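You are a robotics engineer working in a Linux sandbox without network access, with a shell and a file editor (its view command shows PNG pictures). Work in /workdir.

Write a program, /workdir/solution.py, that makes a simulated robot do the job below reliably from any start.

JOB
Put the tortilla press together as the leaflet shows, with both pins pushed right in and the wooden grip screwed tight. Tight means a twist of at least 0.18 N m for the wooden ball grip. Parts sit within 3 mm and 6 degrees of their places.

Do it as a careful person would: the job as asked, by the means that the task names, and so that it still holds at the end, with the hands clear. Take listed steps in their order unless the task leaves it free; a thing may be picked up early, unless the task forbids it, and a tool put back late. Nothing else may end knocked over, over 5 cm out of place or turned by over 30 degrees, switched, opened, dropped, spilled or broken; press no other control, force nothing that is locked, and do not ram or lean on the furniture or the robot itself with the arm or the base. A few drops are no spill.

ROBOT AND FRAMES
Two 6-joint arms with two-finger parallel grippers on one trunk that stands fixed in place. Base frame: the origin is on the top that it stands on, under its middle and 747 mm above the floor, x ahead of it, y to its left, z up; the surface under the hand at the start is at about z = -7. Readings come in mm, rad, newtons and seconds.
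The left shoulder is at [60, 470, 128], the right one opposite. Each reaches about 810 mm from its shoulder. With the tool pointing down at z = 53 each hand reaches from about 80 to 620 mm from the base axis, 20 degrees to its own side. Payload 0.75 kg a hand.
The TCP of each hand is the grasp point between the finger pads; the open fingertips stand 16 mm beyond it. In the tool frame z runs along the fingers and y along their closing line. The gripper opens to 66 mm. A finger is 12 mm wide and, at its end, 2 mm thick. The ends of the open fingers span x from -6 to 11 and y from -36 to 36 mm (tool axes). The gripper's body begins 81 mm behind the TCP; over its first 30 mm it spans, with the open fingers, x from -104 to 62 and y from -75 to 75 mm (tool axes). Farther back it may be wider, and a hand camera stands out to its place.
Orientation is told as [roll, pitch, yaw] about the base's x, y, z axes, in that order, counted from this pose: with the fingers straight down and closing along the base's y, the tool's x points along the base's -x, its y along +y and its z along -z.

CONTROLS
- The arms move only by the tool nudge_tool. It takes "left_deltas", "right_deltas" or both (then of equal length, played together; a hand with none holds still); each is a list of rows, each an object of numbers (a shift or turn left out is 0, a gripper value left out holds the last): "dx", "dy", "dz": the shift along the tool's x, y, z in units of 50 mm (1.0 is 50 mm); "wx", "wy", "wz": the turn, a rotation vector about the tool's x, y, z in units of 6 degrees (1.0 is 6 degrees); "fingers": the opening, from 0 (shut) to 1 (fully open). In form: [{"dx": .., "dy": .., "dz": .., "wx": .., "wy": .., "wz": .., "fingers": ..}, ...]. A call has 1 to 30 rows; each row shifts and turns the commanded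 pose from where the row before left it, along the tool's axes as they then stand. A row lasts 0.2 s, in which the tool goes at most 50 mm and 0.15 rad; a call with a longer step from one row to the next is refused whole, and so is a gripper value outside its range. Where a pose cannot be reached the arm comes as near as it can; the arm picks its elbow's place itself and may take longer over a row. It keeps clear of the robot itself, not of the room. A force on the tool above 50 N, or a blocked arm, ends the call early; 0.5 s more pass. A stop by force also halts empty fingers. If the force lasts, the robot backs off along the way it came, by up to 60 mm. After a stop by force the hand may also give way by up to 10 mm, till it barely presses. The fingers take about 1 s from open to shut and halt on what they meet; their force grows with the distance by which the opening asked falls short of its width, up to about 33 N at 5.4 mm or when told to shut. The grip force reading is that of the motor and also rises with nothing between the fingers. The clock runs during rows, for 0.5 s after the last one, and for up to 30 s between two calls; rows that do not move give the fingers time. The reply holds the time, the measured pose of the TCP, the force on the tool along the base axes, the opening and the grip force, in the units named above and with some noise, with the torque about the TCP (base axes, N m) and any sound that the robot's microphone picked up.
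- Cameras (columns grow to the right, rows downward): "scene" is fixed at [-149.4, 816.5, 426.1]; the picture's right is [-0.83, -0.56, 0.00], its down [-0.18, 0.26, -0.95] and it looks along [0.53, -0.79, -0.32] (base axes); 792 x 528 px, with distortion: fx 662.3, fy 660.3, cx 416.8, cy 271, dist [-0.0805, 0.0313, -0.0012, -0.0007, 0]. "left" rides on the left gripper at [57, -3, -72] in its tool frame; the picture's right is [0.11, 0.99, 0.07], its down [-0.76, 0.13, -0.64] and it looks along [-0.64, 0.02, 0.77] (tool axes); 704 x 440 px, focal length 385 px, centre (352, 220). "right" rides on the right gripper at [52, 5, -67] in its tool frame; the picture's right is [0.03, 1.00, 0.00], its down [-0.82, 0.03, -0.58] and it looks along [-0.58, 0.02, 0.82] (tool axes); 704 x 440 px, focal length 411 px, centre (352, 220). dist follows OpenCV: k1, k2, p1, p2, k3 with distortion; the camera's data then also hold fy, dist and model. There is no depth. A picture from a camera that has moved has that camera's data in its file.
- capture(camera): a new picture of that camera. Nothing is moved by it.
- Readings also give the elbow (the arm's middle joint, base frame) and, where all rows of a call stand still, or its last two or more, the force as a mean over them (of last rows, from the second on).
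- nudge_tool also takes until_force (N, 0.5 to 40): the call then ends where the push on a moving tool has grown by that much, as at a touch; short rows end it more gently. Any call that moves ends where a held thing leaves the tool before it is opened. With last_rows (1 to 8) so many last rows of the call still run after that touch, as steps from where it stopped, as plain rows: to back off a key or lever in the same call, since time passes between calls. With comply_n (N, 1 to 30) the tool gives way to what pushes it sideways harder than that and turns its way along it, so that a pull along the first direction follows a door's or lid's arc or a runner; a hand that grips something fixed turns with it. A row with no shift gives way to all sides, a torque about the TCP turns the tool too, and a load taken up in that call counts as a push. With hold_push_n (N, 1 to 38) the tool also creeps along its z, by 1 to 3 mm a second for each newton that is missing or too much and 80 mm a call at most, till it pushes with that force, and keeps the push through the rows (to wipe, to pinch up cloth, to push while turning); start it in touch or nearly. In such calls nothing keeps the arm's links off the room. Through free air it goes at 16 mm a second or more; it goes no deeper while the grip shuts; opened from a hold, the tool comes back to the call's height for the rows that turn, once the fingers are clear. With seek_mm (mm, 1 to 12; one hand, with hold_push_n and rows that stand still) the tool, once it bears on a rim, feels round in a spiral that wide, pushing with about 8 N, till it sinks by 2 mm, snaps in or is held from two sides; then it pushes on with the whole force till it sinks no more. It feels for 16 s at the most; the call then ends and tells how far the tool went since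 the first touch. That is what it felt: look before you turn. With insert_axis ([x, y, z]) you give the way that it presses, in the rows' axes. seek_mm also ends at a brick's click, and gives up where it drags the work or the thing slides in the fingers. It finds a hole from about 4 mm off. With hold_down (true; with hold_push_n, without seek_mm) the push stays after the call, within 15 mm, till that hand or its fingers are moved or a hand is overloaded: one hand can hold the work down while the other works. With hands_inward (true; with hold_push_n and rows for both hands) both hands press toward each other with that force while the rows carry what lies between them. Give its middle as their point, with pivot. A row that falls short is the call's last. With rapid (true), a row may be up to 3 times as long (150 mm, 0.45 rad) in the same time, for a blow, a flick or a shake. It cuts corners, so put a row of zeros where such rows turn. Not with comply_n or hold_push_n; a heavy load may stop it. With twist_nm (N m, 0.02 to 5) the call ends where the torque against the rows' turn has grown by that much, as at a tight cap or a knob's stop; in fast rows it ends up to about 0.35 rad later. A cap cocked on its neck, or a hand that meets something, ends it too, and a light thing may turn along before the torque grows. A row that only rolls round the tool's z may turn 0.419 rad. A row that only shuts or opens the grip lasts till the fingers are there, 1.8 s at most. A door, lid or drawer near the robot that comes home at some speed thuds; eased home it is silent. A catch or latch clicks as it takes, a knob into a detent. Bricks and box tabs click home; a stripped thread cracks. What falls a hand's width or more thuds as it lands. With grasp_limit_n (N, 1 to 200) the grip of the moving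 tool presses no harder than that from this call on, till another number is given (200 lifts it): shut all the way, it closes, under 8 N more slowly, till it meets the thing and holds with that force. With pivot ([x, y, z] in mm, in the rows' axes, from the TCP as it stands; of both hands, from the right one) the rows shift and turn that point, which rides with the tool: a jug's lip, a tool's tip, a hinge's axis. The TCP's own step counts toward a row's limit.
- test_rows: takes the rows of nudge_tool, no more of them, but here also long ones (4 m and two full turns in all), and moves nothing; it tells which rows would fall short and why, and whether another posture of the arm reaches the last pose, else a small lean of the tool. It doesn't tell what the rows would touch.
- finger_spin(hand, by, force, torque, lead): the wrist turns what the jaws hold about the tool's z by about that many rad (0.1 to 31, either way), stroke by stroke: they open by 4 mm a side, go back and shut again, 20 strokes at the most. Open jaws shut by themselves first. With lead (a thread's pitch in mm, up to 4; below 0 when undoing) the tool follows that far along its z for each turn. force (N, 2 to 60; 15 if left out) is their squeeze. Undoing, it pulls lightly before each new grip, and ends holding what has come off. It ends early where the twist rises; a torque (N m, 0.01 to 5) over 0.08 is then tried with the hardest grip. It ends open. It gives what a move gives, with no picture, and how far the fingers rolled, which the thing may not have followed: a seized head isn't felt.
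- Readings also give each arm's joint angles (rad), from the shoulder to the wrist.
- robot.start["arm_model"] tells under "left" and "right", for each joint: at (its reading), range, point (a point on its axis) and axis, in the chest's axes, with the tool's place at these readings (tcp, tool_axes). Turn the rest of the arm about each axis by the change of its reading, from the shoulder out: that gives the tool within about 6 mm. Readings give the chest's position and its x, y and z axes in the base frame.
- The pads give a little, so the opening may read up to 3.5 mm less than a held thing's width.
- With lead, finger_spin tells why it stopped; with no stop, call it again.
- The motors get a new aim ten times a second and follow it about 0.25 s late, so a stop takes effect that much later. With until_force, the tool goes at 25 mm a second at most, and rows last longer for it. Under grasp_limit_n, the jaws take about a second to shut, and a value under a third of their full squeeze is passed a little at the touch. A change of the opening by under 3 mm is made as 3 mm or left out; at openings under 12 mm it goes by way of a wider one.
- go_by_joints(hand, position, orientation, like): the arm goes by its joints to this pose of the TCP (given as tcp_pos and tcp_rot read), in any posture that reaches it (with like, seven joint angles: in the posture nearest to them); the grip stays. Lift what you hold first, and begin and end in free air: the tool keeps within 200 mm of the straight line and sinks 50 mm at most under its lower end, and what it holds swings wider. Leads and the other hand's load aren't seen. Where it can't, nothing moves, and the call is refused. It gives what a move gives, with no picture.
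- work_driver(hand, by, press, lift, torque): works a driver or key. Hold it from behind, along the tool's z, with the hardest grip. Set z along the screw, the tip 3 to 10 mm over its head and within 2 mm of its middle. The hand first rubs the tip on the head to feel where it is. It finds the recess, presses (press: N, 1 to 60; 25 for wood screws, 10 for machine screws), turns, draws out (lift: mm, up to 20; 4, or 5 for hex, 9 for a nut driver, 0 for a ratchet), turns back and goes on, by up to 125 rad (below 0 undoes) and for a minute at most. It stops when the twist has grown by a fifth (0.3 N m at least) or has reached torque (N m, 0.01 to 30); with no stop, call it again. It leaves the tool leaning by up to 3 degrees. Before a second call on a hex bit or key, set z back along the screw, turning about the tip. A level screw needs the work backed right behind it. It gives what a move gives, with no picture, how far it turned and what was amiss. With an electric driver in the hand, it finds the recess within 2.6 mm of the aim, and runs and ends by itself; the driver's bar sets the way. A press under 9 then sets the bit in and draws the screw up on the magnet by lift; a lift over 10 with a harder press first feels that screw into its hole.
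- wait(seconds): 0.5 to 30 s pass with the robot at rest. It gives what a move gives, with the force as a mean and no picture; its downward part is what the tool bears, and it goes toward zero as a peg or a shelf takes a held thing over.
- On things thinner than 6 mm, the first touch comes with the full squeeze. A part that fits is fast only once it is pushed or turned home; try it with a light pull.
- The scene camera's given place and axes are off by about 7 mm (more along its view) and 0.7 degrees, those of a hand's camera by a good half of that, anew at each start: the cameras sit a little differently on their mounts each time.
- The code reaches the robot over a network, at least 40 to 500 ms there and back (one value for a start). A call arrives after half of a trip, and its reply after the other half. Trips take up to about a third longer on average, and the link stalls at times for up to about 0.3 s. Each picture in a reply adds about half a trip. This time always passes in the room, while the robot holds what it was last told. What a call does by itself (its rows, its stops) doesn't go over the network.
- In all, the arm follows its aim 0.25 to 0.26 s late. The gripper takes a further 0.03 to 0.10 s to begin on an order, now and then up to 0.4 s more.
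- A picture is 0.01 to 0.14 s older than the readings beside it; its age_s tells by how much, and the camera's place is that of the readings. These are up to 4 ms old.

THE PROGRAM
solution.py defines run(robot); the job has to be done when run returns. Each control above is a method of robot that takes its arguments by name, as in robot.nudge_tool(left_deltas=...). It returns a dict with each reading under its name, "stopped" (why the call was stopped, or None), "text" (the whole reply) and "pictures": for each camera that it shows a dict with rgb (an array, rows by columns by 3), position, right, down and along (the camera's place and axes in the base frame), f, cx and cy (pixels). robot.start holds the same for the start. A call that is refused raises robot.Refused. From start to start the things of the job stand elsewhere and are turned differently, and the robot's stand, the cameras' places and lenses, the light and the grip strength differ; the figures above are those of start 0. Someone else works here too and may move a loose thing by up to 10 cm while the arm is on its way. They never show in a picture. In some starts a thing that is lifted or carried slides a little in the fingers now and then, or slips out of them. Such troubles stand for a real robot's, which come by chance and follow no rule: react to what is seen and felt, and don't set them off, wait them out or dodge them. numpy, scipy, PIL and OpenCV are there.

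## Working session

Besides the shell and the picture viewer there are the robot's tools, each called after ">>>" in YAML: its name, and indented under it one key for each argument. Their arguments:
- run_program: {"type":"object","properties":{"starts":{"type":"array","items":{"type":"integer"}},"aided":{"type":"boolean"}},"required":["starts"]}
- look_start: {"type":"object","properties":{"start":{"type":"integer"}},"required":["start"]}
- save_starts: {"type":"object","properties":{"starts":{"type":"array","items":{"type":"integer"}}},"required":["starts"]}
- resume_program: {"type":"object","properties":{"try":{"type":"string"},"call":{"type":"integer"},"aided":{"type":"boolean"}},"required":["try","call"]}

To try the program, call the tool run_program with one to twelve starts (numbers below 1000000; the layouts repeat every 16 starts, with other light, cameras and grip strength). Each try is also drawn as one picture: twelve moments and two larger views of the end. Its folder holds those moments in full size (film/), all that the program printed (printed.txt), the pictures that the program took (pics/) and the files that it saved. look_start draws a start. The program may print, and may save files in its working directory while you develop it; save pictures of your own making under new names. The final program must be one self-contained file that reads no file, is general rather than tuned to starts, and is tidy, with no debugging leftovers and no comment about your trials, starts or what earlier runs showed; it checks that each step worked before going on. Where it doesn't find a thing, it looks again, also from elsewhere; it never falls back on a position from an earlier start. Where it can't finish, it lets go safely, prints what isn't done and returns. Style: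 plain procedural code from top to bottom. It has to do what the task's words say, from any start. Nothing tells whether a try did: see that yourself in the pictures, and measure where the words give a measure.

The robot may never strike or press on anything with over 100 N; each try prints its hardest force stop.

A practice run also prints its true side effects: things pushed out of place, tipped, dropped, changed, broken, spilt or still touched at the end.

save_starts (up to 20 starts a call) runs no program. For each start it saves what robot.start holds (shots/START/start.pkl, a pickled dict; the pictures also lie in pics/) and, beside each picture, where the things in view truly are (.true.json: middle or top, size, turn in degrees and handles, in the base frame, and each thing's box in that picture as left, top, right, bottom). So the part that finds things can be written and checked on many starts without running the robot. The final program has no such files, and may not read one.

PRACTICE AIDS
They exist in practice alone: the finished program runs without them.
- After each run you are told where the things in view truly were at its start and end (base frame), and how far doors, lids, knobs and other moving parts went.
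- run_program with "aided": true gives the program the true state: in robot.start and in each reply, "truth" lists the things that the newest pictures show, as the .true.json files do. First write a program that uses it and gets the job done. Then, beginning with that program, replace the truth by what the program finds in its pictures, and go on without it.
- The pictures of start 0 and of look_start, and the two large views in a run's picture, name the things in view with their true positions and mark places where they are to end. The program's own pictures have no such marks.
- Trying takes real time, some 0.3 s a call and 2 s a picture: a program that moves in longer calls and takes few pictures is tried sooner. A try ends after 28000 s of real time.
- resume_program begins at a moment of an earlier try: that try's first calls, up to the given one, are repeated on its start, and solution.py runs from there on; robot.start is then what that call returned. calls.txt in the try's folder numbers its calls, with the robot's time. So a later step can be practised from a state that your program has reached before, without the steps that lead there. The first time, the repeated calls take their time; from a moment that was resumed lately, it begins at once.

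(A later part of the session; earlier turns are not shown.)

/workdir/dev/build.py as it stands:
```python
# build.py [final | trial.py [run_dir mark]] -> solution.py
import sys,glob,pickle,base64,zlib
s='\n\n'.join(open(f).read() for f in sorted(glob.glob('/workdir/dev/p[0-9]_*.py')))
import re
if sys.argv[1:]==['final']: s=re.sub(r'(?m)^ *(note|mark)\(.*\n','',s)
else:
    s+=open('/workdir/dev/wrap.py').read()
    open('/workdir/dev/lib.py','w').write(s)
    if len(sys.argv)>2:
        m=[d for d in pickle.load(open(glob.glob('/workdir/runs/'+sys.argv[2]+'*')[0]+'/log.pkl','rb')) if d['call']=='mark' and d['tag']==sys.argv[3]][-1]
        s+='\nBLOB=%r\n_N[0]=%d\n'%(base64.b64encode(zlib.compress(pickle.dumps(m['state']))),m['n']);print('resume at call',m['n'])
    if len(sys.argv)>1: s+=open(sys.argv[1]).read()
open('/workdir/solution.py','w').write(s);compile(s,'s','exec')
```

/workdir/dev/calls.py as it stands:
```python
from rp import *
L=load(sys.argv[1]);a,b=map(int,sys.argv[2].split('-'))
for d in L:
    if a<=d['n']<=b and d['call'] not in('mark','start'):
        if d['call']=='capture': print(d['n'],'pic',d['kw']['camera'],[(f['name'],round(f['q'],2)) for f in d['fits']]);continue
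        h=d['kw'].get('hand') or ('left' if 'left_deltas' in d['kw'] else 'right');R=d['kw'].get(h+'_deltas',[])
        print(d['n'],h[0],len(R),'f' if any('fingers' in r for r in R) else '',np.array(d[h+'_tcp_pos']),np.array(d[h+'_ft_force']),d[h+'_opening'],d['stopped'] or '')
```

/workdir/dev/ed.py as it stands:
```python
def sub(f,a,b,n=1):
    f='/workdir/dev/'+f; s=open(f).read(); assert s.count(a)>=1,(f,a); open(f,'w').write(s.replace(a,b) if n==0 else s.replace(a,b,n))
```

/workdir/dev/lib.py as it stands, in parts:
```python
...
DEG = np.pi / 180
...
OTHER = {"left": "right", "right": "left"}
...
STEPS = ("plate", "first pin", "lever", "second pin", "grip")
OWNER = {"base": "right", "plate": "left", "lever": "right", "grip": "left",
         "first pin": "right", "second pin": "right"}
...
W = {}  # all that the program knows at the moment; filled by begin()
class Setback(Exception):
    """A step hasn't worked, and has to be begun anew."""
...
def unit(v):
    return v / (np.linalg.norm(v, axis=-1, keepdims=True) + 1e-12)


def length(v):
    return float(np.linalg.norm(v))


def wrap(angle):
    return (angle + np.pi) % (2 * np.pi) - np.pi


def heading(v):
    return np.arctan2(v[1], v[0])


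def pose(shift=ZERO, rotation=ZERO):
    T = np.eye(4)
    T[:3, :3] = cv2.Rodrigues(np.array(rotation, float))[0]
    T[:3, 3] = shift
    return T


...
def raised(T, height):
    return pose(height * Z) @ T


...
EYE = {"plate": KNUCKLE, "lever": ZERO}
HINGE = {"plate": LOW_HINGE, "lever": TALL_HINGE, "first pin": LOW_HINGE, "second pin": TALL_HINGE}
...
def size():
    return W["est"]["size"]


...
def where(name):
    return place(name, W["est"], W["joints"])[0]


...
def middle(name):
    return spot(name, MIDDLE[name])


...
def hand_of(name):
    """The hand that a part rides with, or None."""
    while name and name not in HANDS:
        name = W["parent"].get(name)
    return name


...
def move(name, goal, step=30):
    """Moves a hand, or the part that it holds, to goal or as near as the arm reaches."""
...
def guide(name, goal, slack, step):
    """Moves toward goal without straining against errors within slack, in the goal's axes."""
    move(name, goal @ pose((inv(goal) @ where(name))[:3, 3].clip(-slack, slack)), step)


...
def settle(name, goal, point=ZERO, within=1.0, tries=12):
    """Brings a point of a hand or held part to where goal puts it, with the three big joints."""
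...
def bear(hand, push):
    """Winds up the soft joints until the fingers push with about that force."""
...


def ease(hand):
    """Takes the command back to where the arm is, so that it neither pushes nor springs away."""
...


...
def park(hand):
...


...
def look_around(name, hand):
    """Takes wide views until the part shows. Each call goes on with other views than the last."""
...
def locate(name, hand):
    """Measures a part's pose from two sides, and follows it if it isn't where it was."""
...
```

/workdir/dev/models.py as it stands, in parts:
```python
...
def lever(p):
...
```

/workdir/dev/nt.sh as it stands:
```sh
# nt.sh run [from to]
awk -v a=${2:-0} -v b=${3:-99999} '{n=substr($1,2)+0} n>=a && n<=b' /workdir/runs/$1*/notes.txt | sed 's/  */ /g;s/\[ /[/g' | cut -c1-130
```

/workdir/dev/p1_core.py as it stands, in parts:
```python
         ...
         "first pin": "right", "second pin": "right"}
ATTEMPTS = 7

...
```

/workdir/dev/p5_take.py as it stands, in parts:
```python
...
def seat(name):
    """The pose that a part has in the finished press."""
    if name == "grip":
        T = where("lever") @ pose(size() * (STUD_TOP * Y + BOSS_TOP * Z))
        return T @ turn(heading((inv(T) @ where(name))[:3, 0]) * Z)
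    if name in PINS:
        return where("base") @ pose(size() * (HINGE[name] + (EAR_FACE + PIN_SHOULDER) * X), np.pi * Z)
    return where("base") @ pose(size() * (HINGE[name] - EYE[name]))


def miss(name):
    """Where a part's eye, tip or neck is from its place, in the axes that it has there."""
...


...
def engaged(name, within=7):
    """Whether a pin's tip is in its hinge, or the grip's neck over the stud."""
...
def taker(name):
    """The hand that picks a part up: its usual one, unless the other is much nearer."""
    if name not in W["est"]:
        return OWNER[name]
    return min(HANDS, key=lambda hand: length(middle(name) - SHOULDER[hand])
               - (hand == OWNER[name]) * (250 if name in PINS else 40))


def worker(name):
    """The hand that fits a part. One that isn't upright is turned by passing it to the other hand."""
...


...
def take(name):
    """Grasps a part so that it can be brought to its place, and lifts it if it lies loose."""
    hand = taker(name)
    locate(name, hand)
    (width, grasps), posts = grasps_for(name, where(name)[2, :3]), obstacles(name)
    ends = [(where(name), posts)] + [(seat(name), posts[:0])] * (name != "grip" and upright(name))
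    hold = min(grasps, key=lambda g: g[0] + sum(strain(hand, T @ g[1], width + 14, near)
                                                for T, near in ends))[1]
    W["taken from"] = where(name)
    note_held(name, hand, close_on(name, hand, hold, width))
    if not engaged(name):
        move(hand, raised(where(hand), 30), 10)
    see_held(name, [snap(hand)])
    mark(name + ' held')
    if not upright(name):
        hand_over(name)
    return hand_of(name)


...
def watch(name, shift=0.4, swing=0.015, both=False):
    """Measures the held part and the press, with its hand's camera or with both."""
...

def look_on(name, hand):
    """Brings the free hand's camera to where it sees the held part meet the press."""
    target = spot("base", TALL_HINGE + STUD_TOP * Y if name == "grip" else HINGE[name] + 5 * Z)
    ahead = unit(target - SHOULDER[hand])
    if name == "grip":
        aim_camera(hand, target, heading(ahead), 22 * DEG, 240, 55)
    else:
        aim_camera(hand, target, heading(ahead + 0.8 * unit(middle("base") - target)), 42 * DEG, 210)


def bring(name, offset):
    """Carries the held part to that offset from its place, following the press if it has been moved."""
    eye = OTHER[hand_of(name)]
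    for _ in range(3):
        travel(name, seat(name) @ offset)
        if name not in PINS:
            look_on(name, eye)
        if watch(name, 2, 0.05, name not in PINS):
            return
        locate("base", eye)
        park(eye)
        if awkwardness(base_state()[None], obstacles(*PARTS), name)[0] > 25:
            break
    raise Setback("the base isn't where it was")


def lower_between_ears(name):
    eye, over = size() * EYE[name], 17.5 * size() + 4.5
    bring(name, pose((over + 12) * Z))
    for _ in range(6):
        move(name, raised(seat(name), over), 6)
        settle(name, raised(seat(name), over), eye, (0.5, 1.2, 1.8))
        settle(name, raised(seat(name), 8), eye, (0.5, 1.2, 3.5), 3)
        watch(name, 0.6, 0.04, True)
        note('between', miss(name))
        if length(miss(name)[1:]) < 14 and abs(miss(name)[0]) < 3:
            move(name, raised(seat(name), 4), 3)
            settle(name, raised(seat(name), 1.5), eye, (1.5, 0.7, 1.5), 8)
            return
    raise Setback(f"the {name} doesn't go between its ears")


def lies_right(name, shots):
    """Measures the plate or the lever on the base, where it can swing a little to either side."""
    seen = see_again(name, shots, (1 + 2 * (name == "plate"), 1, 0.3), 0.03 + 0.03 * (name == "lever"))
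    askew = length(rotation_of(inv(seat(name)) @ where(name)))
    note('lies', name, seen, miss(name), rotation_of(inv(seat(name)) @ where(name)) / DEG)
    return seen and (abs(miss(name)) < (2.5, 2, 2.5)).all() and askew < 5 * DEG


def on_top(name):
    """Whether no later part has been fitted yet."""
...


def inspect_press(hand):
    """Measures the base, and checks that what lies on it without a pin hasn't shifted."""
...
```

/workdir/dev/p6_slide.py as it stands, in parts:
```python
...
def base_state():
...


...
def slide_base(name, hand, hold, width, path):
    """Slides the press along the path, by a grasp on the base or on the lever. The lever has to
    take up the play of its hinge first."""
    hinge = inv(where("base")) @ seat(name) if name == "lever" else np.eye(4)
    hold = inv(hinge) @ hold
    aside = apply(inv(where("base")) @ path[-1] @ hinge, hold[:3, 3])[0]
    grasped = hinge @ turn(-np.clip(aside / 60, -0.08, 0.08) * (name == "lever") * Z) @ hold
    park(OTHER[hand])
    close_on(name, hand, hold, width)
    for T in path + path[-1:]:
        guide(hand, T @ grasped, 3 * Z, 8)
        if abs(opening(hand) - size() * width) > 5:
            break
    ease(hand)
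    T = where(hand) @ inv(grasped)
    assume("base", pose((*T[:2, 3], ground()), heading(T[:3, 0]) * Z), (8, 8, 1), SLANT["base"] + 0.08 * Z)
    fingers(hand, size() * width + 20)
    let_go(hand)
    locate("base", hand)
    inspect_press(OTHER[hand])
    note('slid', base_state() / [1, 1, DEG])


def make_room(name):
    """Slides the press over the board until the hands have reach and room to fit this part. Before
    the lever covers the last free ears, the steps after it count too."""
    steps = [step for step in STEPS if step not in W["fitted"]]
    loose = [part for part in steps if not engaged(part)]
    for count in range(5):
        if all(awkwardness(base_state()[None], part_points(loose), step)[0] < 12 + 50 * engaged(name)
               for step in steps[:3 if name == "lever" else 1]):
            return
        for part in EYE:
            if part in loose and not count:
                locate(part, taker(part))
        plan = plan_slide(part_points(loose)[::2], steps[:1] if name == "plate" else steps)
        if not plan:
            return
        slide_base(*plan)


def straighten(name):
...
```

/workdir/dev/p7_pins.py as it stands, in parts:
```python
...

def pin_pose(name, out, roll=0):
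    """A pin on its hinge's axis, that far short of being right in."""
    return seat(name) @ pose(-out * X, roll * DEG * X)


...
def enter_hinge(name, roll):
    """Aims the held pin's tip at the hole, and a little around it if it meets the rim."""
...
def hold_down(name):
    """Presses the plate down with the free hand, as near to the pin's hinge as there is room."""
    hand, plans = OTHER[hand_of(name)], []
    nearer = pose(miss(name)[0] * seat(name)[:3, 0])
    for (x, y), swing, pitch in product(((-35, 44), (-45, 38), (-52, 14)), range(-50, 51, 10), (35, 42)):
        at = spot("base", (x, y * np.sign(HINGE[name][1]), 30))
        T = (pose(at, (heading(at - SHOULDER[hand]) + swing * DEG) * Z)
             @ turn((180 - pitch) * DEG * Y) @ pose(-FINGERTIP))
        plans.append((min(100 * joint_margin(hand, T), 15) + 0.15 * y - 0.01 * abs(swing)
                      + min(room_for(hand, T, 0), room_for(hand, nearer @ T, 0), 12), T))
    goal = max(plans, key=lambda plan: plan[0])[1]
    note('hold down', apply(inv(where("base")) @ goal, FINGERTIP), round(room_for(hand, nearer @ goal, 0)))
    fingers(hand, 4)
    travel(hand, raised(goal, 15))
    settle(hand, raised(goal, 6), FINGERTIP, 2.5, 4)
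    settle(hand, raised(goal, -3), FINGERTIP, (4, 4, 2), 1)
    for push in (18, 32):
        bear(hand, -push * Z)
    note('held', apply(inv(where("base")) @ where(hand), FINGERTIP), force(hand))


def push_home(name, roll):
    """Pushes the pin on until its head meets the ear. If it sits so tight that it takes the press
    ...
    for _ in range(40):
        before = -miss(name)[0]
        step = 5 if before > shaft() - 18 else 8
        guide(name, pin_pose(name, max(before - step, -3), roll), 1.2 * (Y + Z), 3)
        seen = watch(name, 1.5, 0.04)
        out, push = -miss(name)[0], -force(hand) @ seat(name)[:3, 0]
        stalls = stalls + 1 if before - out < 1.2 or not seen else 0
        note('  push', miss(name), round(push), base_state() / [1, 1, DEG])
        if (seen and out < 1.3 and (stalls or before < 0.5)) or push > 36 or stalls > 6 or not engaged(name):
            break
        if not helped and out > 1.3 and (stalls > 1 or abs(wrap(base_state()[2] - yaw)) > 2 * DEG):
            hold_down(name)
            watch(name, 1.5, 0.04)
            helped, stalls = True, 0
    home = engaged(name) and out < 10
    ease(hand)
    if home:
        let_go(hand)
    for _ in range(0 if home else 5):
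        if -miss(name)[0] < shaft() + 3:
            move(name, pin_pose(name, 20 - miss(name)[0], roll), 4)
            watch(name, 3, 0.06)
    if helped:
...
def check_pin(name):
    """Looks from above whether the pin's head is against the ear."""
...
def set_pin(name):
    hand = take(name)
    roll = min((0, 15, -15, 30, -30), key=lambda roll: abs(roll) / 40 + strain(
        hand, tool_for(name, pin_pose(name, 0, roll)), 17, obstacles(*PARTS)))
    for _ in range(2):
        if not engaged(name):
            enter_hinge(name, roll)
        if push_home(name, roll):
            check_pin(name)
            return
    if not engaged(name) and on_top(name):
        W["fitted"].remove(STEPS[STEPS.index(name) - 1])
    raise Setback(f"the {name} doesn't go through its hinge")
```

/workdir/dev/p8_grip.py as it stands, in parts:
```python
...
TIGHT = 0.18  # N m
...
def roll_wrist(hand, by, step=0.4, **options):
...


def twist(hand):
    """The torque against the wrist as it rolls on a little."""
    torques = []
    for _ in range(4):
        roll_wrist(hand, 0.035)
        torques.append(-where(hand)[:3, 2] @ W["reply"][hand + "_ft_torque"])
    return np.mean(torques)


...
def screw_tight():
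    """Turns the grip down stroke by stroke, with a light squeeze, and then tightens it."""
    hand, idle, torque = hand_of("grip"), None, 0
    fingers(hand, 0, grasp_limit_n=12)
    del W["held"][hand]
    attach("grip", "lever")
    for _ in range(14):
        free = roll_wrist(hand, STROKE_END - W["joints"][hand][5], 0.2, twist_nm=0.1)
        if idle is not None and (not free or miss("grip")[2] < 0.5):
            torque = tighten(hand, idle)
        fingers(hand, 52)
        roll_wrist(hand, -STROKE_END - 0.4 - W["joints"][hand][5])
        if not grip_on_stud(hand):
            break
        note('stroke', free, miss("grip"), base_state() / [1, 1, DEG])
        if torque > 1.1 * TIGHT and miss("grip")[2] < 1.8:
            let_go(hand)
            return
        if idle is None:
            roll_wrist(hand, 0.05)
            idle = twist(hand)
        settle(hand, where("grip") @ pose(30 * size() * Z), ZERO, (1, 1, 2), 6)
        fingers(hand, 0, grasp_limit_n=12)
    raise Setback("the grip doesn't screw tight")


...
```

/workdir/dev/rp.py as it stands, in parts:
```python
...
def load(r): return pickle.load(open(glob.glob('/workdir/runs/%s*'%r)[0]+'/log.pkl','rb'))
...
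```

View /tmp/m.png

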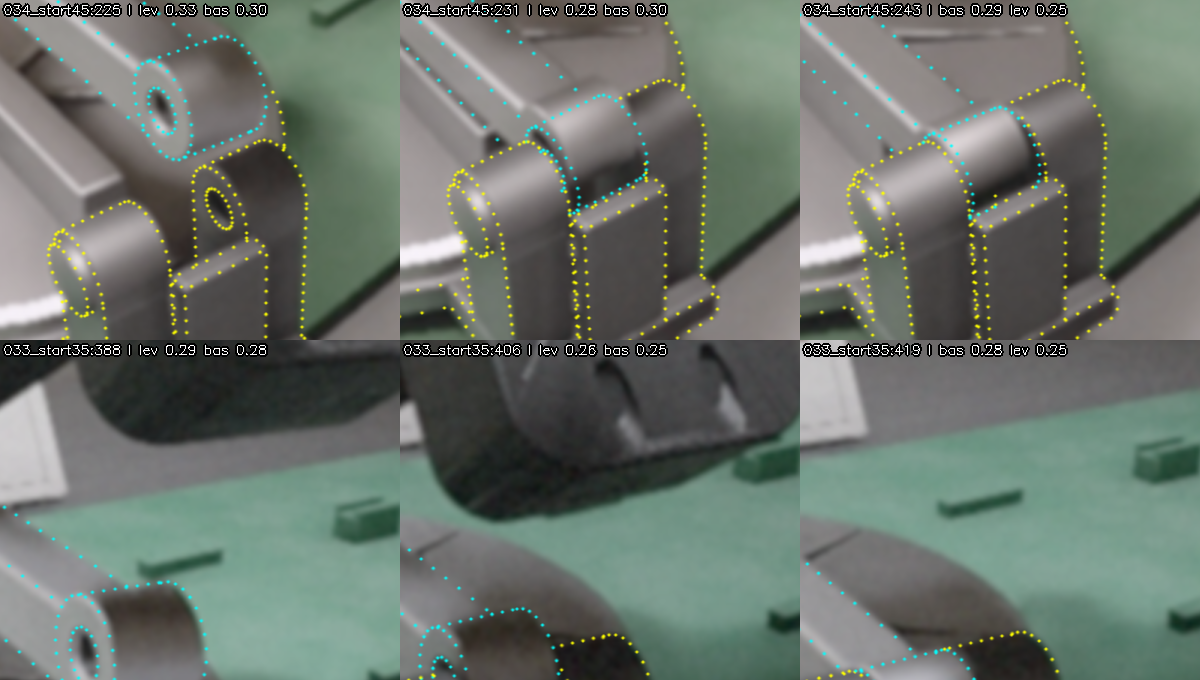

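```bash
cd /workdir/dev; cat t_pin.py t_grip.py ed.py; cp p[0-9]_*.py ../old/
python3 - <<'E'
from ed import sub
# two observer views, bias toward the stop, ease before letting go
sub('p5_take.py','''def look_on(name, hand):
    """Brings the free hand's camera to where it sees the held part meet the press."""
''','''def look_on(name, hand, inward):
    """Brings the free hand's camera to where it sees the held part meet the press, looking toward
    the middle of the press by that share."""
''')
sub('p5_take.py','heading(ahead + 0.8 * unit(middle("base") - target))','heading(ahead + inward * unit(middle("base") - target))')
sub('p5_take.py','            look_on(name, eye)\n','            look_on(name, eye, -0.3)\n')
sub('p5_take.py','''    eye, over = size() * EYE[name], 17.5 * size() + 4.5
    bring(name, pose((over + 12) * Z))
''','''    """Lowers the held part until it lies on the press, with its eye by the stop behind the ears."""
    hand, eye, over = hand_of(name), size() * EYE[name], 17.5 * size() + 4.5
    bring(name, pose((over + 12) * Z))
    look_on(name, OTHER[hand], 0.8)
    watch(name, 0.3, 0.01, True)
''')
sub('p5_take.py','''            settle(name, raised(seat(name), 1.5), eye, (1.5, 0.7, 1.5), 8)
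''','''            settle(name, seat(name) @ pose((0, 0.8 * np.sign(HINGE[name][1]), 1.5)), eye, (1.5, 0.7, 1.5), 6)
            ease(hand)
''')
sub('p5_take.py','(abs(miss(name)) < (2.5, 2, 2.5)).all()','(abs(miss(name)) < (2.5, 3, 2.5)).all()')
sub('p5_take.py','''    hand = taker(name)
    locate(name, hand)
    (width, grasps)''','''    hand = taker(name)
    (width, grasps)''')
# slides
sub('p6_slide.py','''        guide(hand, T @ grasped, 3 * Z, 8)
''','''        height = (where(hand) - T @ grasped)[2, 3]
        move(hand, raised(T @ grasped, np.clip(height, -3, 1.5) + 1.5), 8)
''')
sub('p6_slide.py','''    """Slides the press along the path, by a grasp on the base or on the lever. The lever has to
    take up the play of its hinge first."""''','''    """Slides the press along the path, by a grasp on the base or on the lever, bearing a little of
    its weight so that the board stays. The lever has to take up the play of its hinge first."""''')
sub('p6_slide.py','''    the lever covers the last free ears, the steps after it count too."""''','''    the lever covers the last free ears, the steps after it count too. True if a hand had to move."""''')
sub('p6_slide.py','''    loose = [part for part in steps if not engaged(part)]
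''','''    loose = [part for part in steps
             if not (engaged(part) or (part in W["est"] and length((middle(part) - middle("base"))[:2]) < 70))]
''')
sub('p6_slide.py','''               for step in steps[:3 if name == "lever" else 1]):
            return
        for part in EYE:
            if part in loose and not count:
''','''               for step in steps[:3 if name == "lever" else 1]):
            return count > 0
        for part in EYE:
            if part in loose and part != name and not count:
''')
sub('p6_slide.py','''        if not plan:
            return
        slide_base(*plan)
''','''        if not plan:
            break
        slide_base(*plan)
    return True
''')
sub('p9_run.py','''    if name not in W["est"]:
        look_around(name, OWNER[name])
    if name == "grip":
        inspect_press(worker(name))
    make_room(name)
''','''    if name == "grip":
        inspect_press(worker(name))
    locate(name, taker(name))
    if make_room(name):
        locate(name, taker(name))
''')
# pins
sub('p7_pins.py','((-35, 44), (-45, 38), (-52, 14)), range(-50, 51, 10), (35, 42)):','HOLD_DOWN_SPOTS, range(-50, 51, 10), (35, 42)):')
sub('p7_pins.py','''def pin_pose(''','''HOLD_DOWN_SPOTS = ((-35, 44), (-45, 38), (-52, 14), (-52, -14))  # between the plate's ribs, y toward the hinge


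def pin_pose(''')
sub('p7_pins.py','''    for push in (18, 32):
        bear(hand, -push * Z)
''','''    bear(hand, 6 * where("base")[:3, 1] - 18 * Z)
    bear(hand, -32 * Z)
''')
sub('p7_pins.py','''    """Presses the plate down with the free hand, as near to the pin's hinge as there is room."""''','''    """Presses the plate down and toward its stop with the free hand, as near to the pin's hinge as
    there is room."""''')
sub('p7_pins.py','''        if (seen and out < 1.3 and (stalls or before < 0.5)) or push > 36 or stalls > 6 or not engaged(name):
            break
        if not helped and out > 1.3 and (stalls > 1 or abs(wrap(base_state()[2] - yaw)) > 2 * DEG):
            hold_down(name)
            watch(name, 1.5, 0.04)
            helped, stalls = True, 0
''','''        dragged = abs(wrap(base_state()[2] - yaw)) > 2 * DEG
        stuck = push > 36 or stalls > 6 or (helped and dragged and stalls > 2)
        if (seen and out < 1.3 and (stalls or before < 0.5)) or stuck or not engaged(name):
            break
        if not helped and out > 1.3 and (stalls > 1 or dragged):
            hold_down(name)
            watch(name, 1.5, 0.04)
            helped, stalls, yaw = True, 0, base_state()[2]
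''')
sub('p7_pins.py','''    for _ in range(2):
        if not engaged(name):
            enter_hinge(name, roll)
        if push_home(name, roll):
            check_pin(name)
            return
    if not engaged(name) and on_top(name):
        W["fitted"].remove(STEPS[STEPS.index(name) - 1])
    raise Setback(f"the {name} doesn't go through its hinge")
''','''    if not engaged(name):
        enter_hinge(name, roll)
    if not push_home(name, roll):
        if not engaged(name) and on_top(name):
            W["fitted"].remove(STEPS[STEPS.index(name) - 1])
        raise Setback(f"the {name} doesn't go through its hinge")
    check_pin(name)
''')
# grip
sub('p8_grip.py','''    """The torque against the wrist as it rolls on a little."""
    torques = []
    for _ in range(4):
        roll_wrist(hand, 0.035)
        torques.append(-where(hand)[:3, 2] @ W["reply"][hand + "_ft_torque"])
    return np.mean(torques)
''','''    """The greatest torque against the wrist as it rolls on a little."""
    torque = 0
    for _ in range(6):
        roll_wrist(hand, 0.02)
        torque = max(torque, -where(hand)[:3, 2] @ W["reply"][hand + "_ft_torque"])
        if torque > 2.3 * TIGHT:
            break
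    return torque
''')
sub('p8_grip.py','torque > 1.1 * TIGHT','torque > 1.25 * TIGHT')
E
grep -n "taker\|locate(" p*.py | grep -v probe
```

```text
def enter(name, roll, smooth):
    hand, free, tip = hand_of(name), size() * (PIN_TIP[0] - PIN_SHOULDER), size() * PIN_TIP
    mouth = pin_pose(name, free) @ pose(tip)
    normal = unit(np.cross(*levers(hand, mouth[:3, 3], SMOOTH_JOINTS).T))
    ahead = unit(mouth[:3, 0] - Z * (mouth[:3, 0] @ normal) / normal[2])
    if smooth: mouth[:3, :3] = np.c_[ahead, np.cross(normal, ahead), normal]
    at = lambda d: mouth @ pose(d * X - tip)
    n0 = _N[0]
    settle(name, at(-6), tip, (2.5, 2.5, 1.5))
    watch(name)
    trace = []
    ok = settle(name, at(-6), tip, (3, 3, 0.6))
    trace.append(apply(inv(mouth), spot(name, PIN_TIP)))
    n1 = _N[0]
    J = SMOOTH_JOINTS if smooth else BIG_JOINTS
    settle(name, at(-3), tip, (1.2, 0.7, 9 if smooth else 0.8), 6, J)
    trace.append(apply(inv(mouth), spot(name, PIN_TIP)))
    for i in range(3):
        settle(name, at(trace[-1][0] + 4), tip, (0.5, 0.5, 9 if smooth else 0.8), 1, J)
        trace.append(apply(inv(mouth), spot(name, PIN_TIP)))
        if trace[-1][0] > 2.5: break
    watch(name, 0.8, 0.03)
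    print(smooth, n0, n1 - n0, _N[0] - n1, trace[1], trace[-1], '->', tip_miss(name) - free * X, base_state() / [1, 1, DEG], round(where(name)[2, 0] / DEG, 1))


def fo(h): return where('base')[:3, :3].T @ W['reply'][h + '_ft_force']



def rel():
    t, b, p = truth("first pin"), truth("base"), truth("plate"); B = inv(pose(b["centre"], b["yaw"] * DEG * Z))
    return apply(B, t["centre"]) - [54.7, 97, -2.6], apply(B, p["centre"])[:2] - [0, 13.5]
def trial(robot):
    restore(robot, BLOB)
    name = [p for p in PINS if hand_of(p)][0]
    hand, free, tip = hand_of(name), size() * (PIN_TIP[0] - PIN_SHOULDER), size() * PIN_TIP
    roll = 0
    at = spot("base", (-38, 40, 26.5))
    goal = pose(at, (heading(at - SHOULDER["left"]) - 30 * DEG) * Z) @ turn(138 * DEG * Y) @ pose((0, 0, -16.4))
    fingers("left", 14)
    print(room_for("left", goal, 14))
    travel("left", raised(goal, 12))
    settle("left", raised(goal, 1), 16 * Z, (3, 3, 3), 3)
    tipl = lambda: apply(inv(where("base")) @ where("left"), 16.4 * Z)
    print(tipl(), fo("left"))
    for _ in range(2):
        bear("left", -30 * Z)
        print(tipl(), fo("left"))
    watch(name, 1.2, 0.03)
    mark("held down")
    for k in range(16):
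        move(name, pin_pose(name, tip_miss(name)[0] - 4, roll), 3)
        watch(name, 1.2, 0.03)
        print(_N[0], tip_miss(name) - free * X, base_state() / [1, 1, DEG], fo(hand), *rel())
        if tip_miss(name)[0] < 1.5: break

def neck_miss():
    return apply(inv(where("lever")), spot("grip", ZERO)) - size() * STUD_TOP
def on_stud(height):
    T = where("lever") @ pose(size() * STUD_TOP + height * Z)
    return T @ turn(heading((inv(T) @ where("grip"))[:3, 0]) * Z)
def wg():
    loosen_in_hand("grip", 0.6, 0.02)
    loosen("base", (0.3, 0.3, 0), 0.004 * Z)
    for eye in HANDS[::-1]:
        s = snap(eye)
        for p in ("base", "lever", "grip"): see(s, p)
    print(_N[0], 'miss', neck_miss(), 'tilt', (inv(where("lever")) @ where("grip"))[:2, 2] / DEG, 'inhand', W["est"]["grip"][:3, 3], W["est"]["grip"][:2, 2] / DEG, W["reply"]["left_ft_force"], opening("left"))

def tq(): return np.round(where("left")[:3, :3].T @ W["reply"]["left_ft_torque"], 3).tolist()
def roll(by, rate=0.4, **o):
    n = int(np.ceil(abs(by) / rate))
    return nudge("left", [{"wz": by / n / (6 * DEG)}] * n, **o)
def tr():
    snap("right"); t = truth("grip"); b = truth("base")
    print('   true', t and (t["centre"], t["yaw"], t["tilt"], t["foot_top_z"]), b and (b["centre"], b["yaw"]))

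def trial(robot):
    restore(robot, BLOB)
    hand = "left"
    fingers(hand, 0, grasp_limit_n=200)
    q0, cmd = W["joints"][hand][5], 0
    for i in range(36):
        d = 0.015 if i < 24 else 0.04
        roll(d); cmd += d
        a = tq()[2]; read(robot.wait(seconds=0.5))
        print(_N[0], 'creep', round(W["joints"][hand][5] - q0, 3), 'lag', round(cmd + q0 - W["joints"][hand][5], 3), a, tq()[2], W["reply"]["left_ft_force"], W["reply"]["left_grip_force"])
        if i % 6 == 5: tr()
    print(W["reply"]["text"][:400])
def sub(f,a,b,n=1):
    f='/workdir/dev/'+f; s=open(f).read(); assert s.count(a)>=1,(f,a); open(f,'w').write(s.replace(a,b) if n==0 else s.replace(a,b,n))
p4_look.py:37:        locate("base", hand)
p4_look.py:54:def locate(name, hand):
p5_take.py:125:def taker(name):
p5_take.py:135:    hand = hand_of(name) or taker(name)
p5_take.py:173:    hand = taker(name)
p5_take.py:236:        locate("base", eye)
p5_take.py:278:    shots = locate("base", hand)
p6_slide.py:118:    locate("base", hand)
p6_slide.py:135:                locate(part, taker(part))
p7_pins.py:98:    hand = taker(name)
p9_run.py:51:    locate(name, taker(name))
p9_run.py:53:        locate(name, taker(name))
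```

```bash
cd /workdir/dev; python3 - <<'E'
from ed import sub
sub('p5_take.py','''    hand = taker(name)
    (width, grasps)''','''    hand = taker(name)
    park(OTHER[hand])
    (width, grasps)''')
sub('p1_core.py','ATTEMPTS = 7','ATTEMPTS = 12')
E
python3 build.py
```

```text
(no output)
```

>>> run_program:
  starts: [51,52,54,61]
  aided: true

```text
start 51: the program ran to its end; ended at 804 s after 531 calls; force stops 0; side effects: none; picture: runs/035_start51/film.png
truly, at the start (base frame, mm): tortilla press base middle [298.0, 19.0, 40.0], turned -122.0 degrees; press top plate middle [347.0, 230.0, 20.0], turned -166.0 degrees; hinge pin middle [232.0, -181.0, 16.0], turned 133.0 degrees; press lever middle [280.0, -108.0, 25.0], turned -123.0 degrees; hinge pin middle [335.0, -258.0, 16.0], turned -49.0 degrees; wooden ball grip middle [472.0, 235.0, 26.0], turned 23.0 degrees; green drying board middle [305.0, 46.0, 10.0], turned -103.0 degrees; tortilla press leaflet middle [579.0, -2.0, 130.0], turned -106.0 degrees
truly, at the end (base frame, mm): tortilla press base middle [284.0, 52.0, 40.0], turned -103.0 degrees; press top plate middle [298.0, 48.0, 41.0], turned -102.0 degrees; hinge pin middle [181.0, 64.0, 64.0], turned -102.0 degrees; press lever middle [290.0, 51.0, 68.0], turned -103.0 degrees; hinge pin middle [382.0, 18.0, 38.0], turned -103.0 degrees; wooden ball grip middle [392.0, 27.0, 89.0], turned 163.0 degrees; green drying board middle [305.0, 46.0, 10.0], turned -103.0 degrees
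Setback: the second pin is no longer where it was.
The tortilla press is put together.

start 52: the program ran to its end; ended at 1306 s after 790 calls; force stops 0; side effects: none; picture: runs/035_start52/film.png
truly, at the start (base frame, mm): tortilla press base middle [314.0, 49.0, 42.0], turned -98.0 degrees; press top plate middle [385.0, 271.0, 22.0], turned -33.0 degrees; hinge pin middle [308.0, -331.0, 18.0], turned 162.0 degrees; press lever middle [328.0, -120.0, 28.0], turned 93.0 degrees; hinge pin middle [343.0, -261.0, 18.0], turned -145.0 degrees; wooden ball grip middle [425.0, 436.0, 27.0], turned -163.0 degrees; green drying board middle [320.0, 64.0, 11.0], turned -90.0 degrees; tortilla press leaflet middle [593.0, 85.0, 131.0], turned -89.0 degrees
truly, at the end (base frame, mm): tortilla press base middle [286.0, 47.0, 42.0], turned -91.0 degrees; press top plate middle [300.0, 48.0, 43.0], turned -91.0 degrees; hinge pin middle [390.0, 35.0, 39.0], turned -91.0 degrees; press lever middle [292.0, 48.0, 70.0], turned -90.0 degrees; hinge pin middle [181.0, 37.0, 66.0], turned -91.0 degrees; wooden ball grip middle [398.0, 48.0, 91.0], turned -136.0 degrees; green drying board middle [319.0, 66.0, 11.0], turned -90.0 degrees; tortilla press leaflet middle [593.0, 85.0, 131.0], turned -89.0 degrees
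Setback: the first pin doesn't go through its hinge.
Setback: the lever has slipped from the fingers.
Setback: the first pin isn't right in.
The tortilla press is put together.

start 54: the program ran to its end; ended at 1161 s after 777 calls; force stops 0; side effects: none; picture: runs/035_start54/film.png
truly, at the start (base frame, mm): tortilla press base middle [321.0, 101.0, 37.0], turned -77.0 degrees; press top plate middle [384.0, 275.0, 18.0], turned -81.0 degrees; hinge pin middle [311.0, -198.0, 25.0], turned 22.0 degrees; press lever middle [369.0, -94.0, 25.0], turned -100.0 degrees; hinge pin middle [428.0, -196.0, 14.0], turned -114.0 degrees; wooden ball grip middle [319.0, 429.0, 23.0], turned -123.0 degrees; green drying board middle [333.0, 81.0, 8.0], turned -89.0 degrees; tortilla press leaflet middle [600.0, 113.0, 128.0], turned -90.0 degrees
truly, at the end (base frame, mm): tortilla press base middle [282.0, 69.0, 37.0], turned -119.0 degrees; press top plate middle [295.0, 62.0, 38.0], turned -118.0 degrees; hinge pin middle [189.0, 108.0, 61.0], turned -119.0 degrees; press lever middle [287.0, 66.0, 64.0], turned -119.0 degrees; wooden ball grip middle [377.0, 17.0, 86.0], turned -76.0 degrees; green drying board middle [333.0, 82.0, 8.0], turned -89.0 degrees; tortilla press leaflet middle [600.0, 113.0, 128.0], turned -90.0 degrees
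Setback: the first pin doesn't go through its hinge.
Setback: the first pin isn't right in.
Setback: the grip is no longer where it was.
The tortilla press is put together.

start 61: the program ran to its end; ended at 891 s after 577 calls; force stops 0; side effects: none; picture: runs/035_start61/film.png
truly, at the start (base frame, mm): tortilla press base middle [325.0, 74.0, 34.0], turned -82.0 degrees; press top plate middle [335.0, 297.0, 15.0], turned -128.0 degrees; hinge pin middle [324.0, -257.0, 12.0], turned 20.0 degrees; press lever middle [344.0, -106.0, 22.0], turned 85.0 degrees; hinge pin middle [412.0, -283.0, 12.0], turned 66.0 degrees; wooden ball grip middle [393.0, 427.0, 21.0], turned 179.0 degrees; green drying board middle [338.0, 58.0, 6.0], turned -91.0 degrees; tortilla press leaflet middle [609.0, 56.0, 126.0], turned -90.0 degrees
truly, at the end (base frame, mm): tortilla press base middle [300.0, 47.0, 34.0], turned -94.0 degrees; press top plate middle [312.0, 47.0, 35.0], turned -94.0 degrees; hinge pin middle [395.0, 30.0, 31.0], turned -94.0 degrees; press lever middle [305.0, 47.0, 60.0], turned -94.0 degrees; hinge pin middle [203.0, 44.0, 56.0], turned -93.0 degrees; wooden ball grip middle [403.0, 40.0, 79.0], turned -176.0 degrees; green drying board middle [338.0, 58.0, 6.0], turned -91.0 degrees
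Setback: the grip is no longer where it was.
Setback: the second pin isn't right in.
The tortilla press is put together.
```

```bash
cd /workdir/dev; python3 o_eye.py 035; for r in 52 54; do echo == $r; sh nt.sh 035_start$r | grep -v "not seen" | awk '/first pin held/{p=1} p{print} /== setback/{if(p)exit}'; done
```

```text
035_start51 125 plate true [-0.9  0.6  0.2] yaw 0.0 tilt 0.0 | seen [-0.3 0.9 0.5] [ 0. -0.1 0. ] | got to 0.2
035_start51 268 lever true [ 0.1 -0.3  0.3] yaw 0.0 tilt 0.0 | seen [-0.7 -0.6 -1.4] [ 0.4 -0.5 -0.4] | got to -0.4
035_start52 131 plate true [-1.   1.4  0.1] yaw 0.0 tilt 0.0 | seen [0.3 0.8 1. ] [-0. -0.2 -0.4] | got to -43.4
035_start52 251 plate true [-0.5 -0.8  0.1] yaw 0.0 tilt 0.0 | seen [ 1. -0.5 1. ] [ 0.3 -0.4 -0.6] | got to -0.5
035_start52 484 lever true [ 1.1  0.2 -0. ] yaw -1.0 tilt 0.0 | seen [ 0.6 0.1 -0.3] [ 0.8 -1.9 0.2] | got to 0.2
035_start52 727 plate true [-2.3  0.6  0.1] yaw 0.0 tilt 0.0 | seen [ 1.5 -0.4 0.6] [ 0. -0.3 -1. ] | got to 0.7
035_start54 136 plate true [-0.3  0.5  0.2] yaw -1.0 tilt 0.0 | seen [1. 0.4 0.8] [ 0. -0.2 -0.6] | got to -32.3
035_start54 311 plate true [ 1.3 -1.1  0.2] yaw 1.0 tilt 0.0 | seen [ 1. -0.9 0.5] [-0.1 0. 0.5] | got to -4.8
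035_start54 403 plate true [1.7 0.3 0.2] yaw 1.0 tilt 0.0 | seen [-0.1 -0.4 0.6] [-0.1 0.1 1.2] | got to 0.4
035_start54 555 lever true [-0.1  2.  -0. ] yaw -1.0 tilt 0.0 | seen [-0.8 0.9 0.1] [-0.3 1.7 0.3] | got to -0.3
035_start61 124 plate true [1.1 0.1 0.2] yaw 0.0 tilt 0.0 | seen [0.9 0.7 0.5] [-0. -0.2 0.2] | got to 0.8
035_start61 262 lever true [-0.1 -0.3  0.1] yaw 0.0 tilt 0.0 | seen [-0.3 0.6 -1. ] [ 0. -1.3 -0. ] | got to -0.3
035_start61 558 lever true [-0.3  0.6  0.1] yaw 0.0 tilt 0.0 | seen [-0. 0.6 -0.4] [ 0.3 -0.9 0.3] | got to -0.7
== 52
[131] == first pin held t=247
[148] entered [2.8 0.5 1.1]
[150] push [-45.5 0.4 0.6] 13 [284.5 76. -110.5]
[152] push [-44.9 0.3 0.5] 13 [285.3 77.3 -109.4]
[152] hold down [-37.7 47.3 32.3] 13
[158] held [-38.6 47.1 34.2] [5.2 -0.3 30.5]
[161] push [-43.5 0. 0.6] 17 [285.5 77.8 -109.4]
[163] push [-43.4 -0. -6.5] 21 [285.6 77.6 -109.3]
[169] == setback t=301
== 54
[136] == first pin held t=231
[155] entered [3.1 0.1 1.4]
[157] push [-43.1 -0.1 0.4] 10 [281. 42.3 -115.1]
[159] push [-43.1 -0.1 -0.2] 10 [282.2 43.8 -113.8]
[159] hold down [-36.2 45.5 31. ] 23
[165] held [-35.8 47. 33. ] [6.8 1.7 25.4]
[168] push [-43.4 0. -0.2] 17 [282.3 44.3 -113.6]
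[170] push [-40.5 0.1 -1. ] 21 [282.1 44.5 -113.5]
[172] push [-36.4 0. -0.7] 21 [282.3 44.3 -113.5]
[174] push [-33.5 0.2 -3. ] 24 [282. 44.3 -113.5]
[176] push [-32.6 -0.4 -7.9] 26 [282. 44.1 -113.3]
[178] push [-32.4 -0.2 -7. ] 13 [282. 44.3 -113.3]
[180] push [-32.8 -0.2 -5.6] 15 [282.7 44.3 -112.6]
[182] push [-32.3 -0.4 -1.9] 18 [284.5 43.8 -110.9]
[190] == setback t=292
```

```bash
cd /workdir/dev; python3 calls.py 035_start52 159-166; python3 calls.py 035_start54 170-183; python3 rp.py 2 035_start52:161,163 035_start54:172,174,176,178; cat > o_tr.py <<'E'
from rp import *
L=load(sys.argv[1]);a,b=map(int,sys.argv[2].split('-'))
for d in L:
    if d['call']=='capture' and a<=d['n']<=b:
        print(d['n'],[(t['name'][-4:],t['centre'],t['yaw'],t['tilt'],t['foot_top_z']) for t in d.get('truth') or [] if any(k in t['name'] for k in sys.argv[3:])])
E
python3 o_tr.py 035_start54 170-182 base pin | cut -c1-170
```

```text
159 pic right [('first pin', 0.51), ('base', 0.44)]
160 r 3  [357.3 -34.8  48.2] [ -7.9 -15.3   5. ] 17.8 
161 pic right [('first pin', 0.49), ('base', 0.44)]
162 r 3  [359.5 -33.7  44.1] [-10.2 -18.2   3.4] 17.8 
163 pic right [('first pin', 0.46), ('base', 0.46)]
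164 r 2  [359.5 -33.6  43.9] [ 2.6  2.6 -1. ] 17.8 
165 r 7  [352.3 -52.1  49.8] [ 3.8  5.8 -1.6] 17.8 
166 pic right [('first pin', 0.5), ('base', 0.43)]
170 pic right [('first pin', 0.33), ('base', 0.38)]
171 r 3  [346.6 -66.   42.4] [-11.4 -18.1   6.6] 16.8 
172 pic right [('first pin', 0.33), ('base', 0.38)]
173 r 3  [347.6 -62.8  42. ] [-11.7 -20.8   5.8] 17.0 
174 pic right [('first pin', 0.33), ('base', 0.37)]
175 r 2  [348.1 -62.   40. ] [-13.  -23.2   5.3] 17.0 
176 pic right [('first pin', 0.29), ('base', 0.35)]
177 r 3  [348.5 -61.7  39.5] [ -4.8 -12.6   3.3] 16.8 
178 pic right [('first pin', 0.29), ('base', 0.36)]
179 r 3  [350.4 -60.6  39.3] [ -6.  -13.9   2. ] 16.8 
180 pic right [('first pin', 0.29), ('base', 0.38)]
181 r 2  [354.  -57.9  40.1] [ -6.6 -16.5  -3.4] 16.8 
182 pic right [('first pin', 0.39), ('base', 0.34)]
183 r 7  [354.3 -57.7  40.2] [-1.2 -0.2 -1.1] 16.8 
170 [('base', [280.0, 43.0, 37.0], -114.0, 0, [5.0, 70.0]), (' pin', [311.0, -199.0, 24.0], 22.0, 23, [3.0, 46.0]), (' pin', [352.0, -44.0, 33.0], -113.0, 13, [21.0, 46.0
172 [('base', [280.0, 43.0, 37.0], -114.0, 0, [5.0, 70.0]), (' pin', [311.0, -199.0, 24.0], 22.0, 23, [3.0, 46.0]), (' pin', [353.0, -40.0, 34.0], -114.0, 13, [21.0, 46.0
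174 [('base', [280.0, 43.0, 37.0], -114.0, 0, [5.0, 70.0]), (' pin', [311.0, -199.0, 24.0], 22.0, 23, [3.0, 46.0]), (' pin', [355.0, -38.0, 33.0], -114.0, 13, [21.0, 46.0
176 [('base', [280.0, 43.0, 37.0], -114.0, 0, [5.0, 70.0]), (' pin', [311.0, -198.0, 24.0], 22.0, 23, [3.0, 46.0]), (' pin', [355.0, -37.0, 32.0], -114.0, 15, [18.0, 47.0
178 [('base', [280.0, 43.0, 37.0], -114.0, 0, [5.0, 70.0]), (' pin', [311.0, -198.0, 24.0], 22.0, 23, [3.0, 46.0]), (' pin', [355.0, -37.0, 32.0], -113.0, 15, [18.0, 47.0
180 [('base', [281.0, 43.0, 37.0], -113.0, 0, [5.0, 70.0]), (' pin', [311.0, -198.0, 24.0], 22.0, 23, [3.0, 46.0]), (' pin', [357.0, -36.0, 32.0], -113.0, 15, [18.0, 47.0
182 [('base', [283.0, 43.0, 37.0], -111.0, 0, [5.0, 70.0]), (' pin', [311.0, -198.0, 24.0], 22.0, 23, [3.0, 46.0]), (' pin', [360.0, -33.0, 33.0], -113.0, 14, [19.0, 46.0
```

View /tmp/m.png

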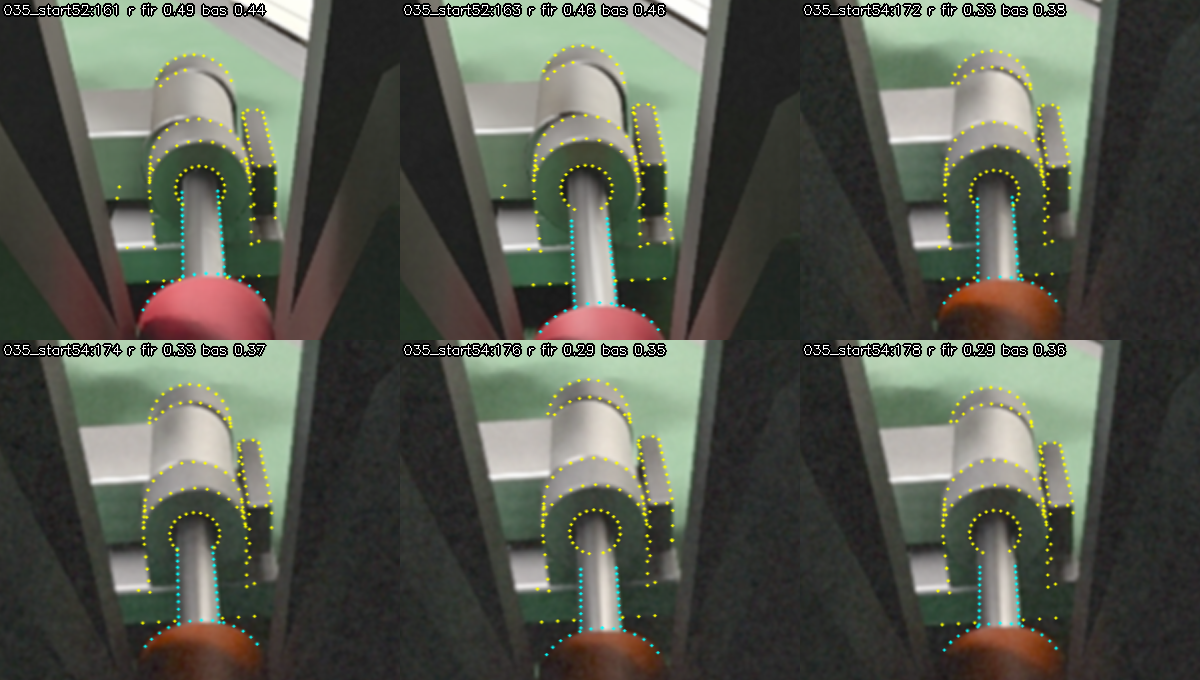

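```bash
cd /workdir/dev; sh nt.sh 035_start52 265 330 | grep -v "not seen" | head -22; sh nt.sh 035_start52 660 800 | grep  "checked\|in line\|push\|setb"; echo; sh nt.sh 035_start54 325 440 | grep -v "not seen" | grep  "checked\|in line\|push\|setb\|held"; echo;  sh nt.sh 035_start61 275 600 | grep  "checked\|in line\|push\|setb\|held\|slid"
```

```text
[271] entered [3.7 -0.2 0.4]
[273] push [-44.8 -0.1 0.2] 14 [285.7 80. -107.5]
[275] push [-44.3 -0.2 0.3] 13 [286.5 81.5 -106.3]
[275] hold down [-37.7 47.3 32.3] 24
[281] held [-36.9 48. 34.8] [4.9 0.5 28.9]
[284] push [-42.7 -0.2 0.7] 16 [286.8 81.6 -106.3]
[286] push [-41.4 -0.1 -0.6] 22 [286.7 81.6 -106.3]
[288] push [-36.2 -0.3 -0.7] 20 [286.9 81.2 -106.3]
[290] push [-32.3 0.4 -0.3] 25 [286.7 81.5 -106.3]
[292] push [-28.6 0.4 -1.2] 26 [286.8 81.1 -106.2]
[294] push [-19.9 0.4 -1.5] 27 [286.7 81.4 -106.1]
[296] push [-12.5 0.5 -1.4] 27 [286.7 81.5 -106.1]
[298] push [-3.5 0.4 -1.3] 27 [286.7 81.3 -106. ]
[300] push [-0.9 0. 1.4] 30 [286.9 81.6 -105.7]
[302] push [-0.5 -0.6 1. ] 35 [288.1 81.8 -104.8]
[312] checked first pin [-0.5 0.3 0.6]
[312] == first pin t=501
[320] located lever True [-4. 1.1 -0.1] [-0. 0. 1.] [0.54, 0.6, 0.36, 0.38]
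[320] slide [286.3 80.8 -104.9] 48 ('left', -102, 8, array([286.3, 40.8]), -85) 9
[677] in line plate -0.88
[677] in line lever -2.20
[698] in line plate -1.04
[698] in line lever 1.17
[700] checked first pin [-1.8 0.3 0.2]
[702] checked first pin [-2.1 0.4 0.7]
[702] == setback t=1170
[729] push [0.4 0.1 0.1] 13 [284.6 47. -91. ]
[731] push [0.7 -0.3 -0.1] 14 [284.9 47.5 -90.7]
[737] checked first pin [-0.5 0.1 0.5]
[741] in line plate -1.73
[762] in line plate -1.75
[785] in line plate -1.07
[785] in line lever -1.41
[787] checked first pin [-0.4 0.1 0.1]
[789] checked second pin [-0.9 -0. 0.1]

[331] push [-43.9 -0. 0.6] 11 [310. 42.6 -120.9]
[333] push [-43.3 -0.1 -0.1] 11 [311.1 43.6 -119.8]
[339] held [-35.9 47.7 33.2] [3.3 0.1 29.2]
[342] push [-41.5 -0.1 1.1] 17 [311.1 44. -119.6]
[344] push [-39.8 0.1 0.7] 22 [311.3 44. -119.4]
[346] push [-34. -0. 0.1] 21 [311.2 44. -119.3]
[348] push [-29.5 0. 0.4] 21 [311.2 43.7 -119.3]
[350] push [-24.4 -0.3 0.2] 20 [311.1 43.6 -119.3]
[352] push [-24.3 -0.1 -3.1] 32 [311.3 44.2 -119.5]
[354] push [-22.7 -0.3 -0.7] 30 [311.6 44.2 -119.1]
[356] push [-21.2 -0.9 -2.1] 30 [313.5 42.8 -117. ]
[358] push [-16.2 -1.6 -1.7] 27 [316. 42.2 -114.8]
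[360] push [-8.3 -1. -0.7] 23 [316. 42.2 -114.5]
[362] push [-5. -0.9 -1. ] 31 [316. 42. -114.4]
[364] push [-4.8 -1.4 -1.1] 33 [319.6 43. -112.7]
[366] push [-5.1 -1.6 -0.7] 39 [322. 41.8 -110.2]
[375] checked first pin [-6.9 0.7 0.4]
[377] checked first pin [-7.1 0.8 0.2]
[377] == setback t=551
[403] == first pin held t=594
[405] push [-3.7 -0.7 1.7] 11 [323.2 41. -108. ]
[407] push [-3.2 -1.4 0.4] 11 [325. 42.3 -106.2]
[414] held [-36.2 45.2 32.1] [10.6 -4.9 23.4]
[417] push [-4.8 -0.1 0.1] 23 [325.2 43.1 -105.8]
[419] push [0.4 -0.2 -0.5] 26 [325.4 43.1 -105.3]
[421] push [0.3 -0.4 0. ] 29 [326.1 43.3 -104.5]
[430] checked first pin [-0.5 0.2 0.6]

[282] push [-37.9 0.2 0.3] 6 [289.7 33.3 -101.5]
[284] push [-33.4 0. 0.2] 8 [289.5 33. -101.5]
[286] push [-27.8 -0.1 0.1] 9 [289.7 33.3 -101.4]
[288] push [-22.6 0.2 -0.2] 9 [289.6 33.4 -101.5]
[290] push [-15.6 0.5 -0.2] 9 [289.8 33.2 -101.5]
[292] push [-8.2 0.3 -0.1] 9 [289.8 33.1 -101.6]
[294] push [-0.4 -0.1 0.6] 13 [289.8 33.4 -101.4]
[296] push [-0.3 -0.3 1.6] 16 [289.7 34.2 -101.7]
[302] checked second pin [-0.5 -0.2 0. ]
[311] slide [290.7 34.2 -101.9] 25 ('left', 67, 7, array([299.6, 51.6]), -93) 0
[348] slid [296.4 46.2 -93.3]
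[355] == setback t=561
[391] == grip held t=619
[500] in line plate 1.43
[500] in line lever -14.13
[525] in line plate -0.20
[525] in line lever 0.00
[527] checked first pin [-0.7 0.4 0.2]
[529] checked second pin [-2.5 -0.7 0.1]
[531] checked second pin [-2.4 -0.7 0.1]
[531] == setback t=820
[558] == second pin held t=864
[560] push [-0.7 -0.4 1.2] 15 [297.1 46.1 -93.2]
[562] push [-0.7 0.6 1.5] 18 [297. 47.1 -93.9]
[568] checked second pin [-0.5 -0.3 0.1]
[572] in line plate 0.02
[572] in line lever -0.28
[574] checked first pin [-0.7 0.2 0.3]
[576] checked second pin [-0.5 -0.3 0. ]
```

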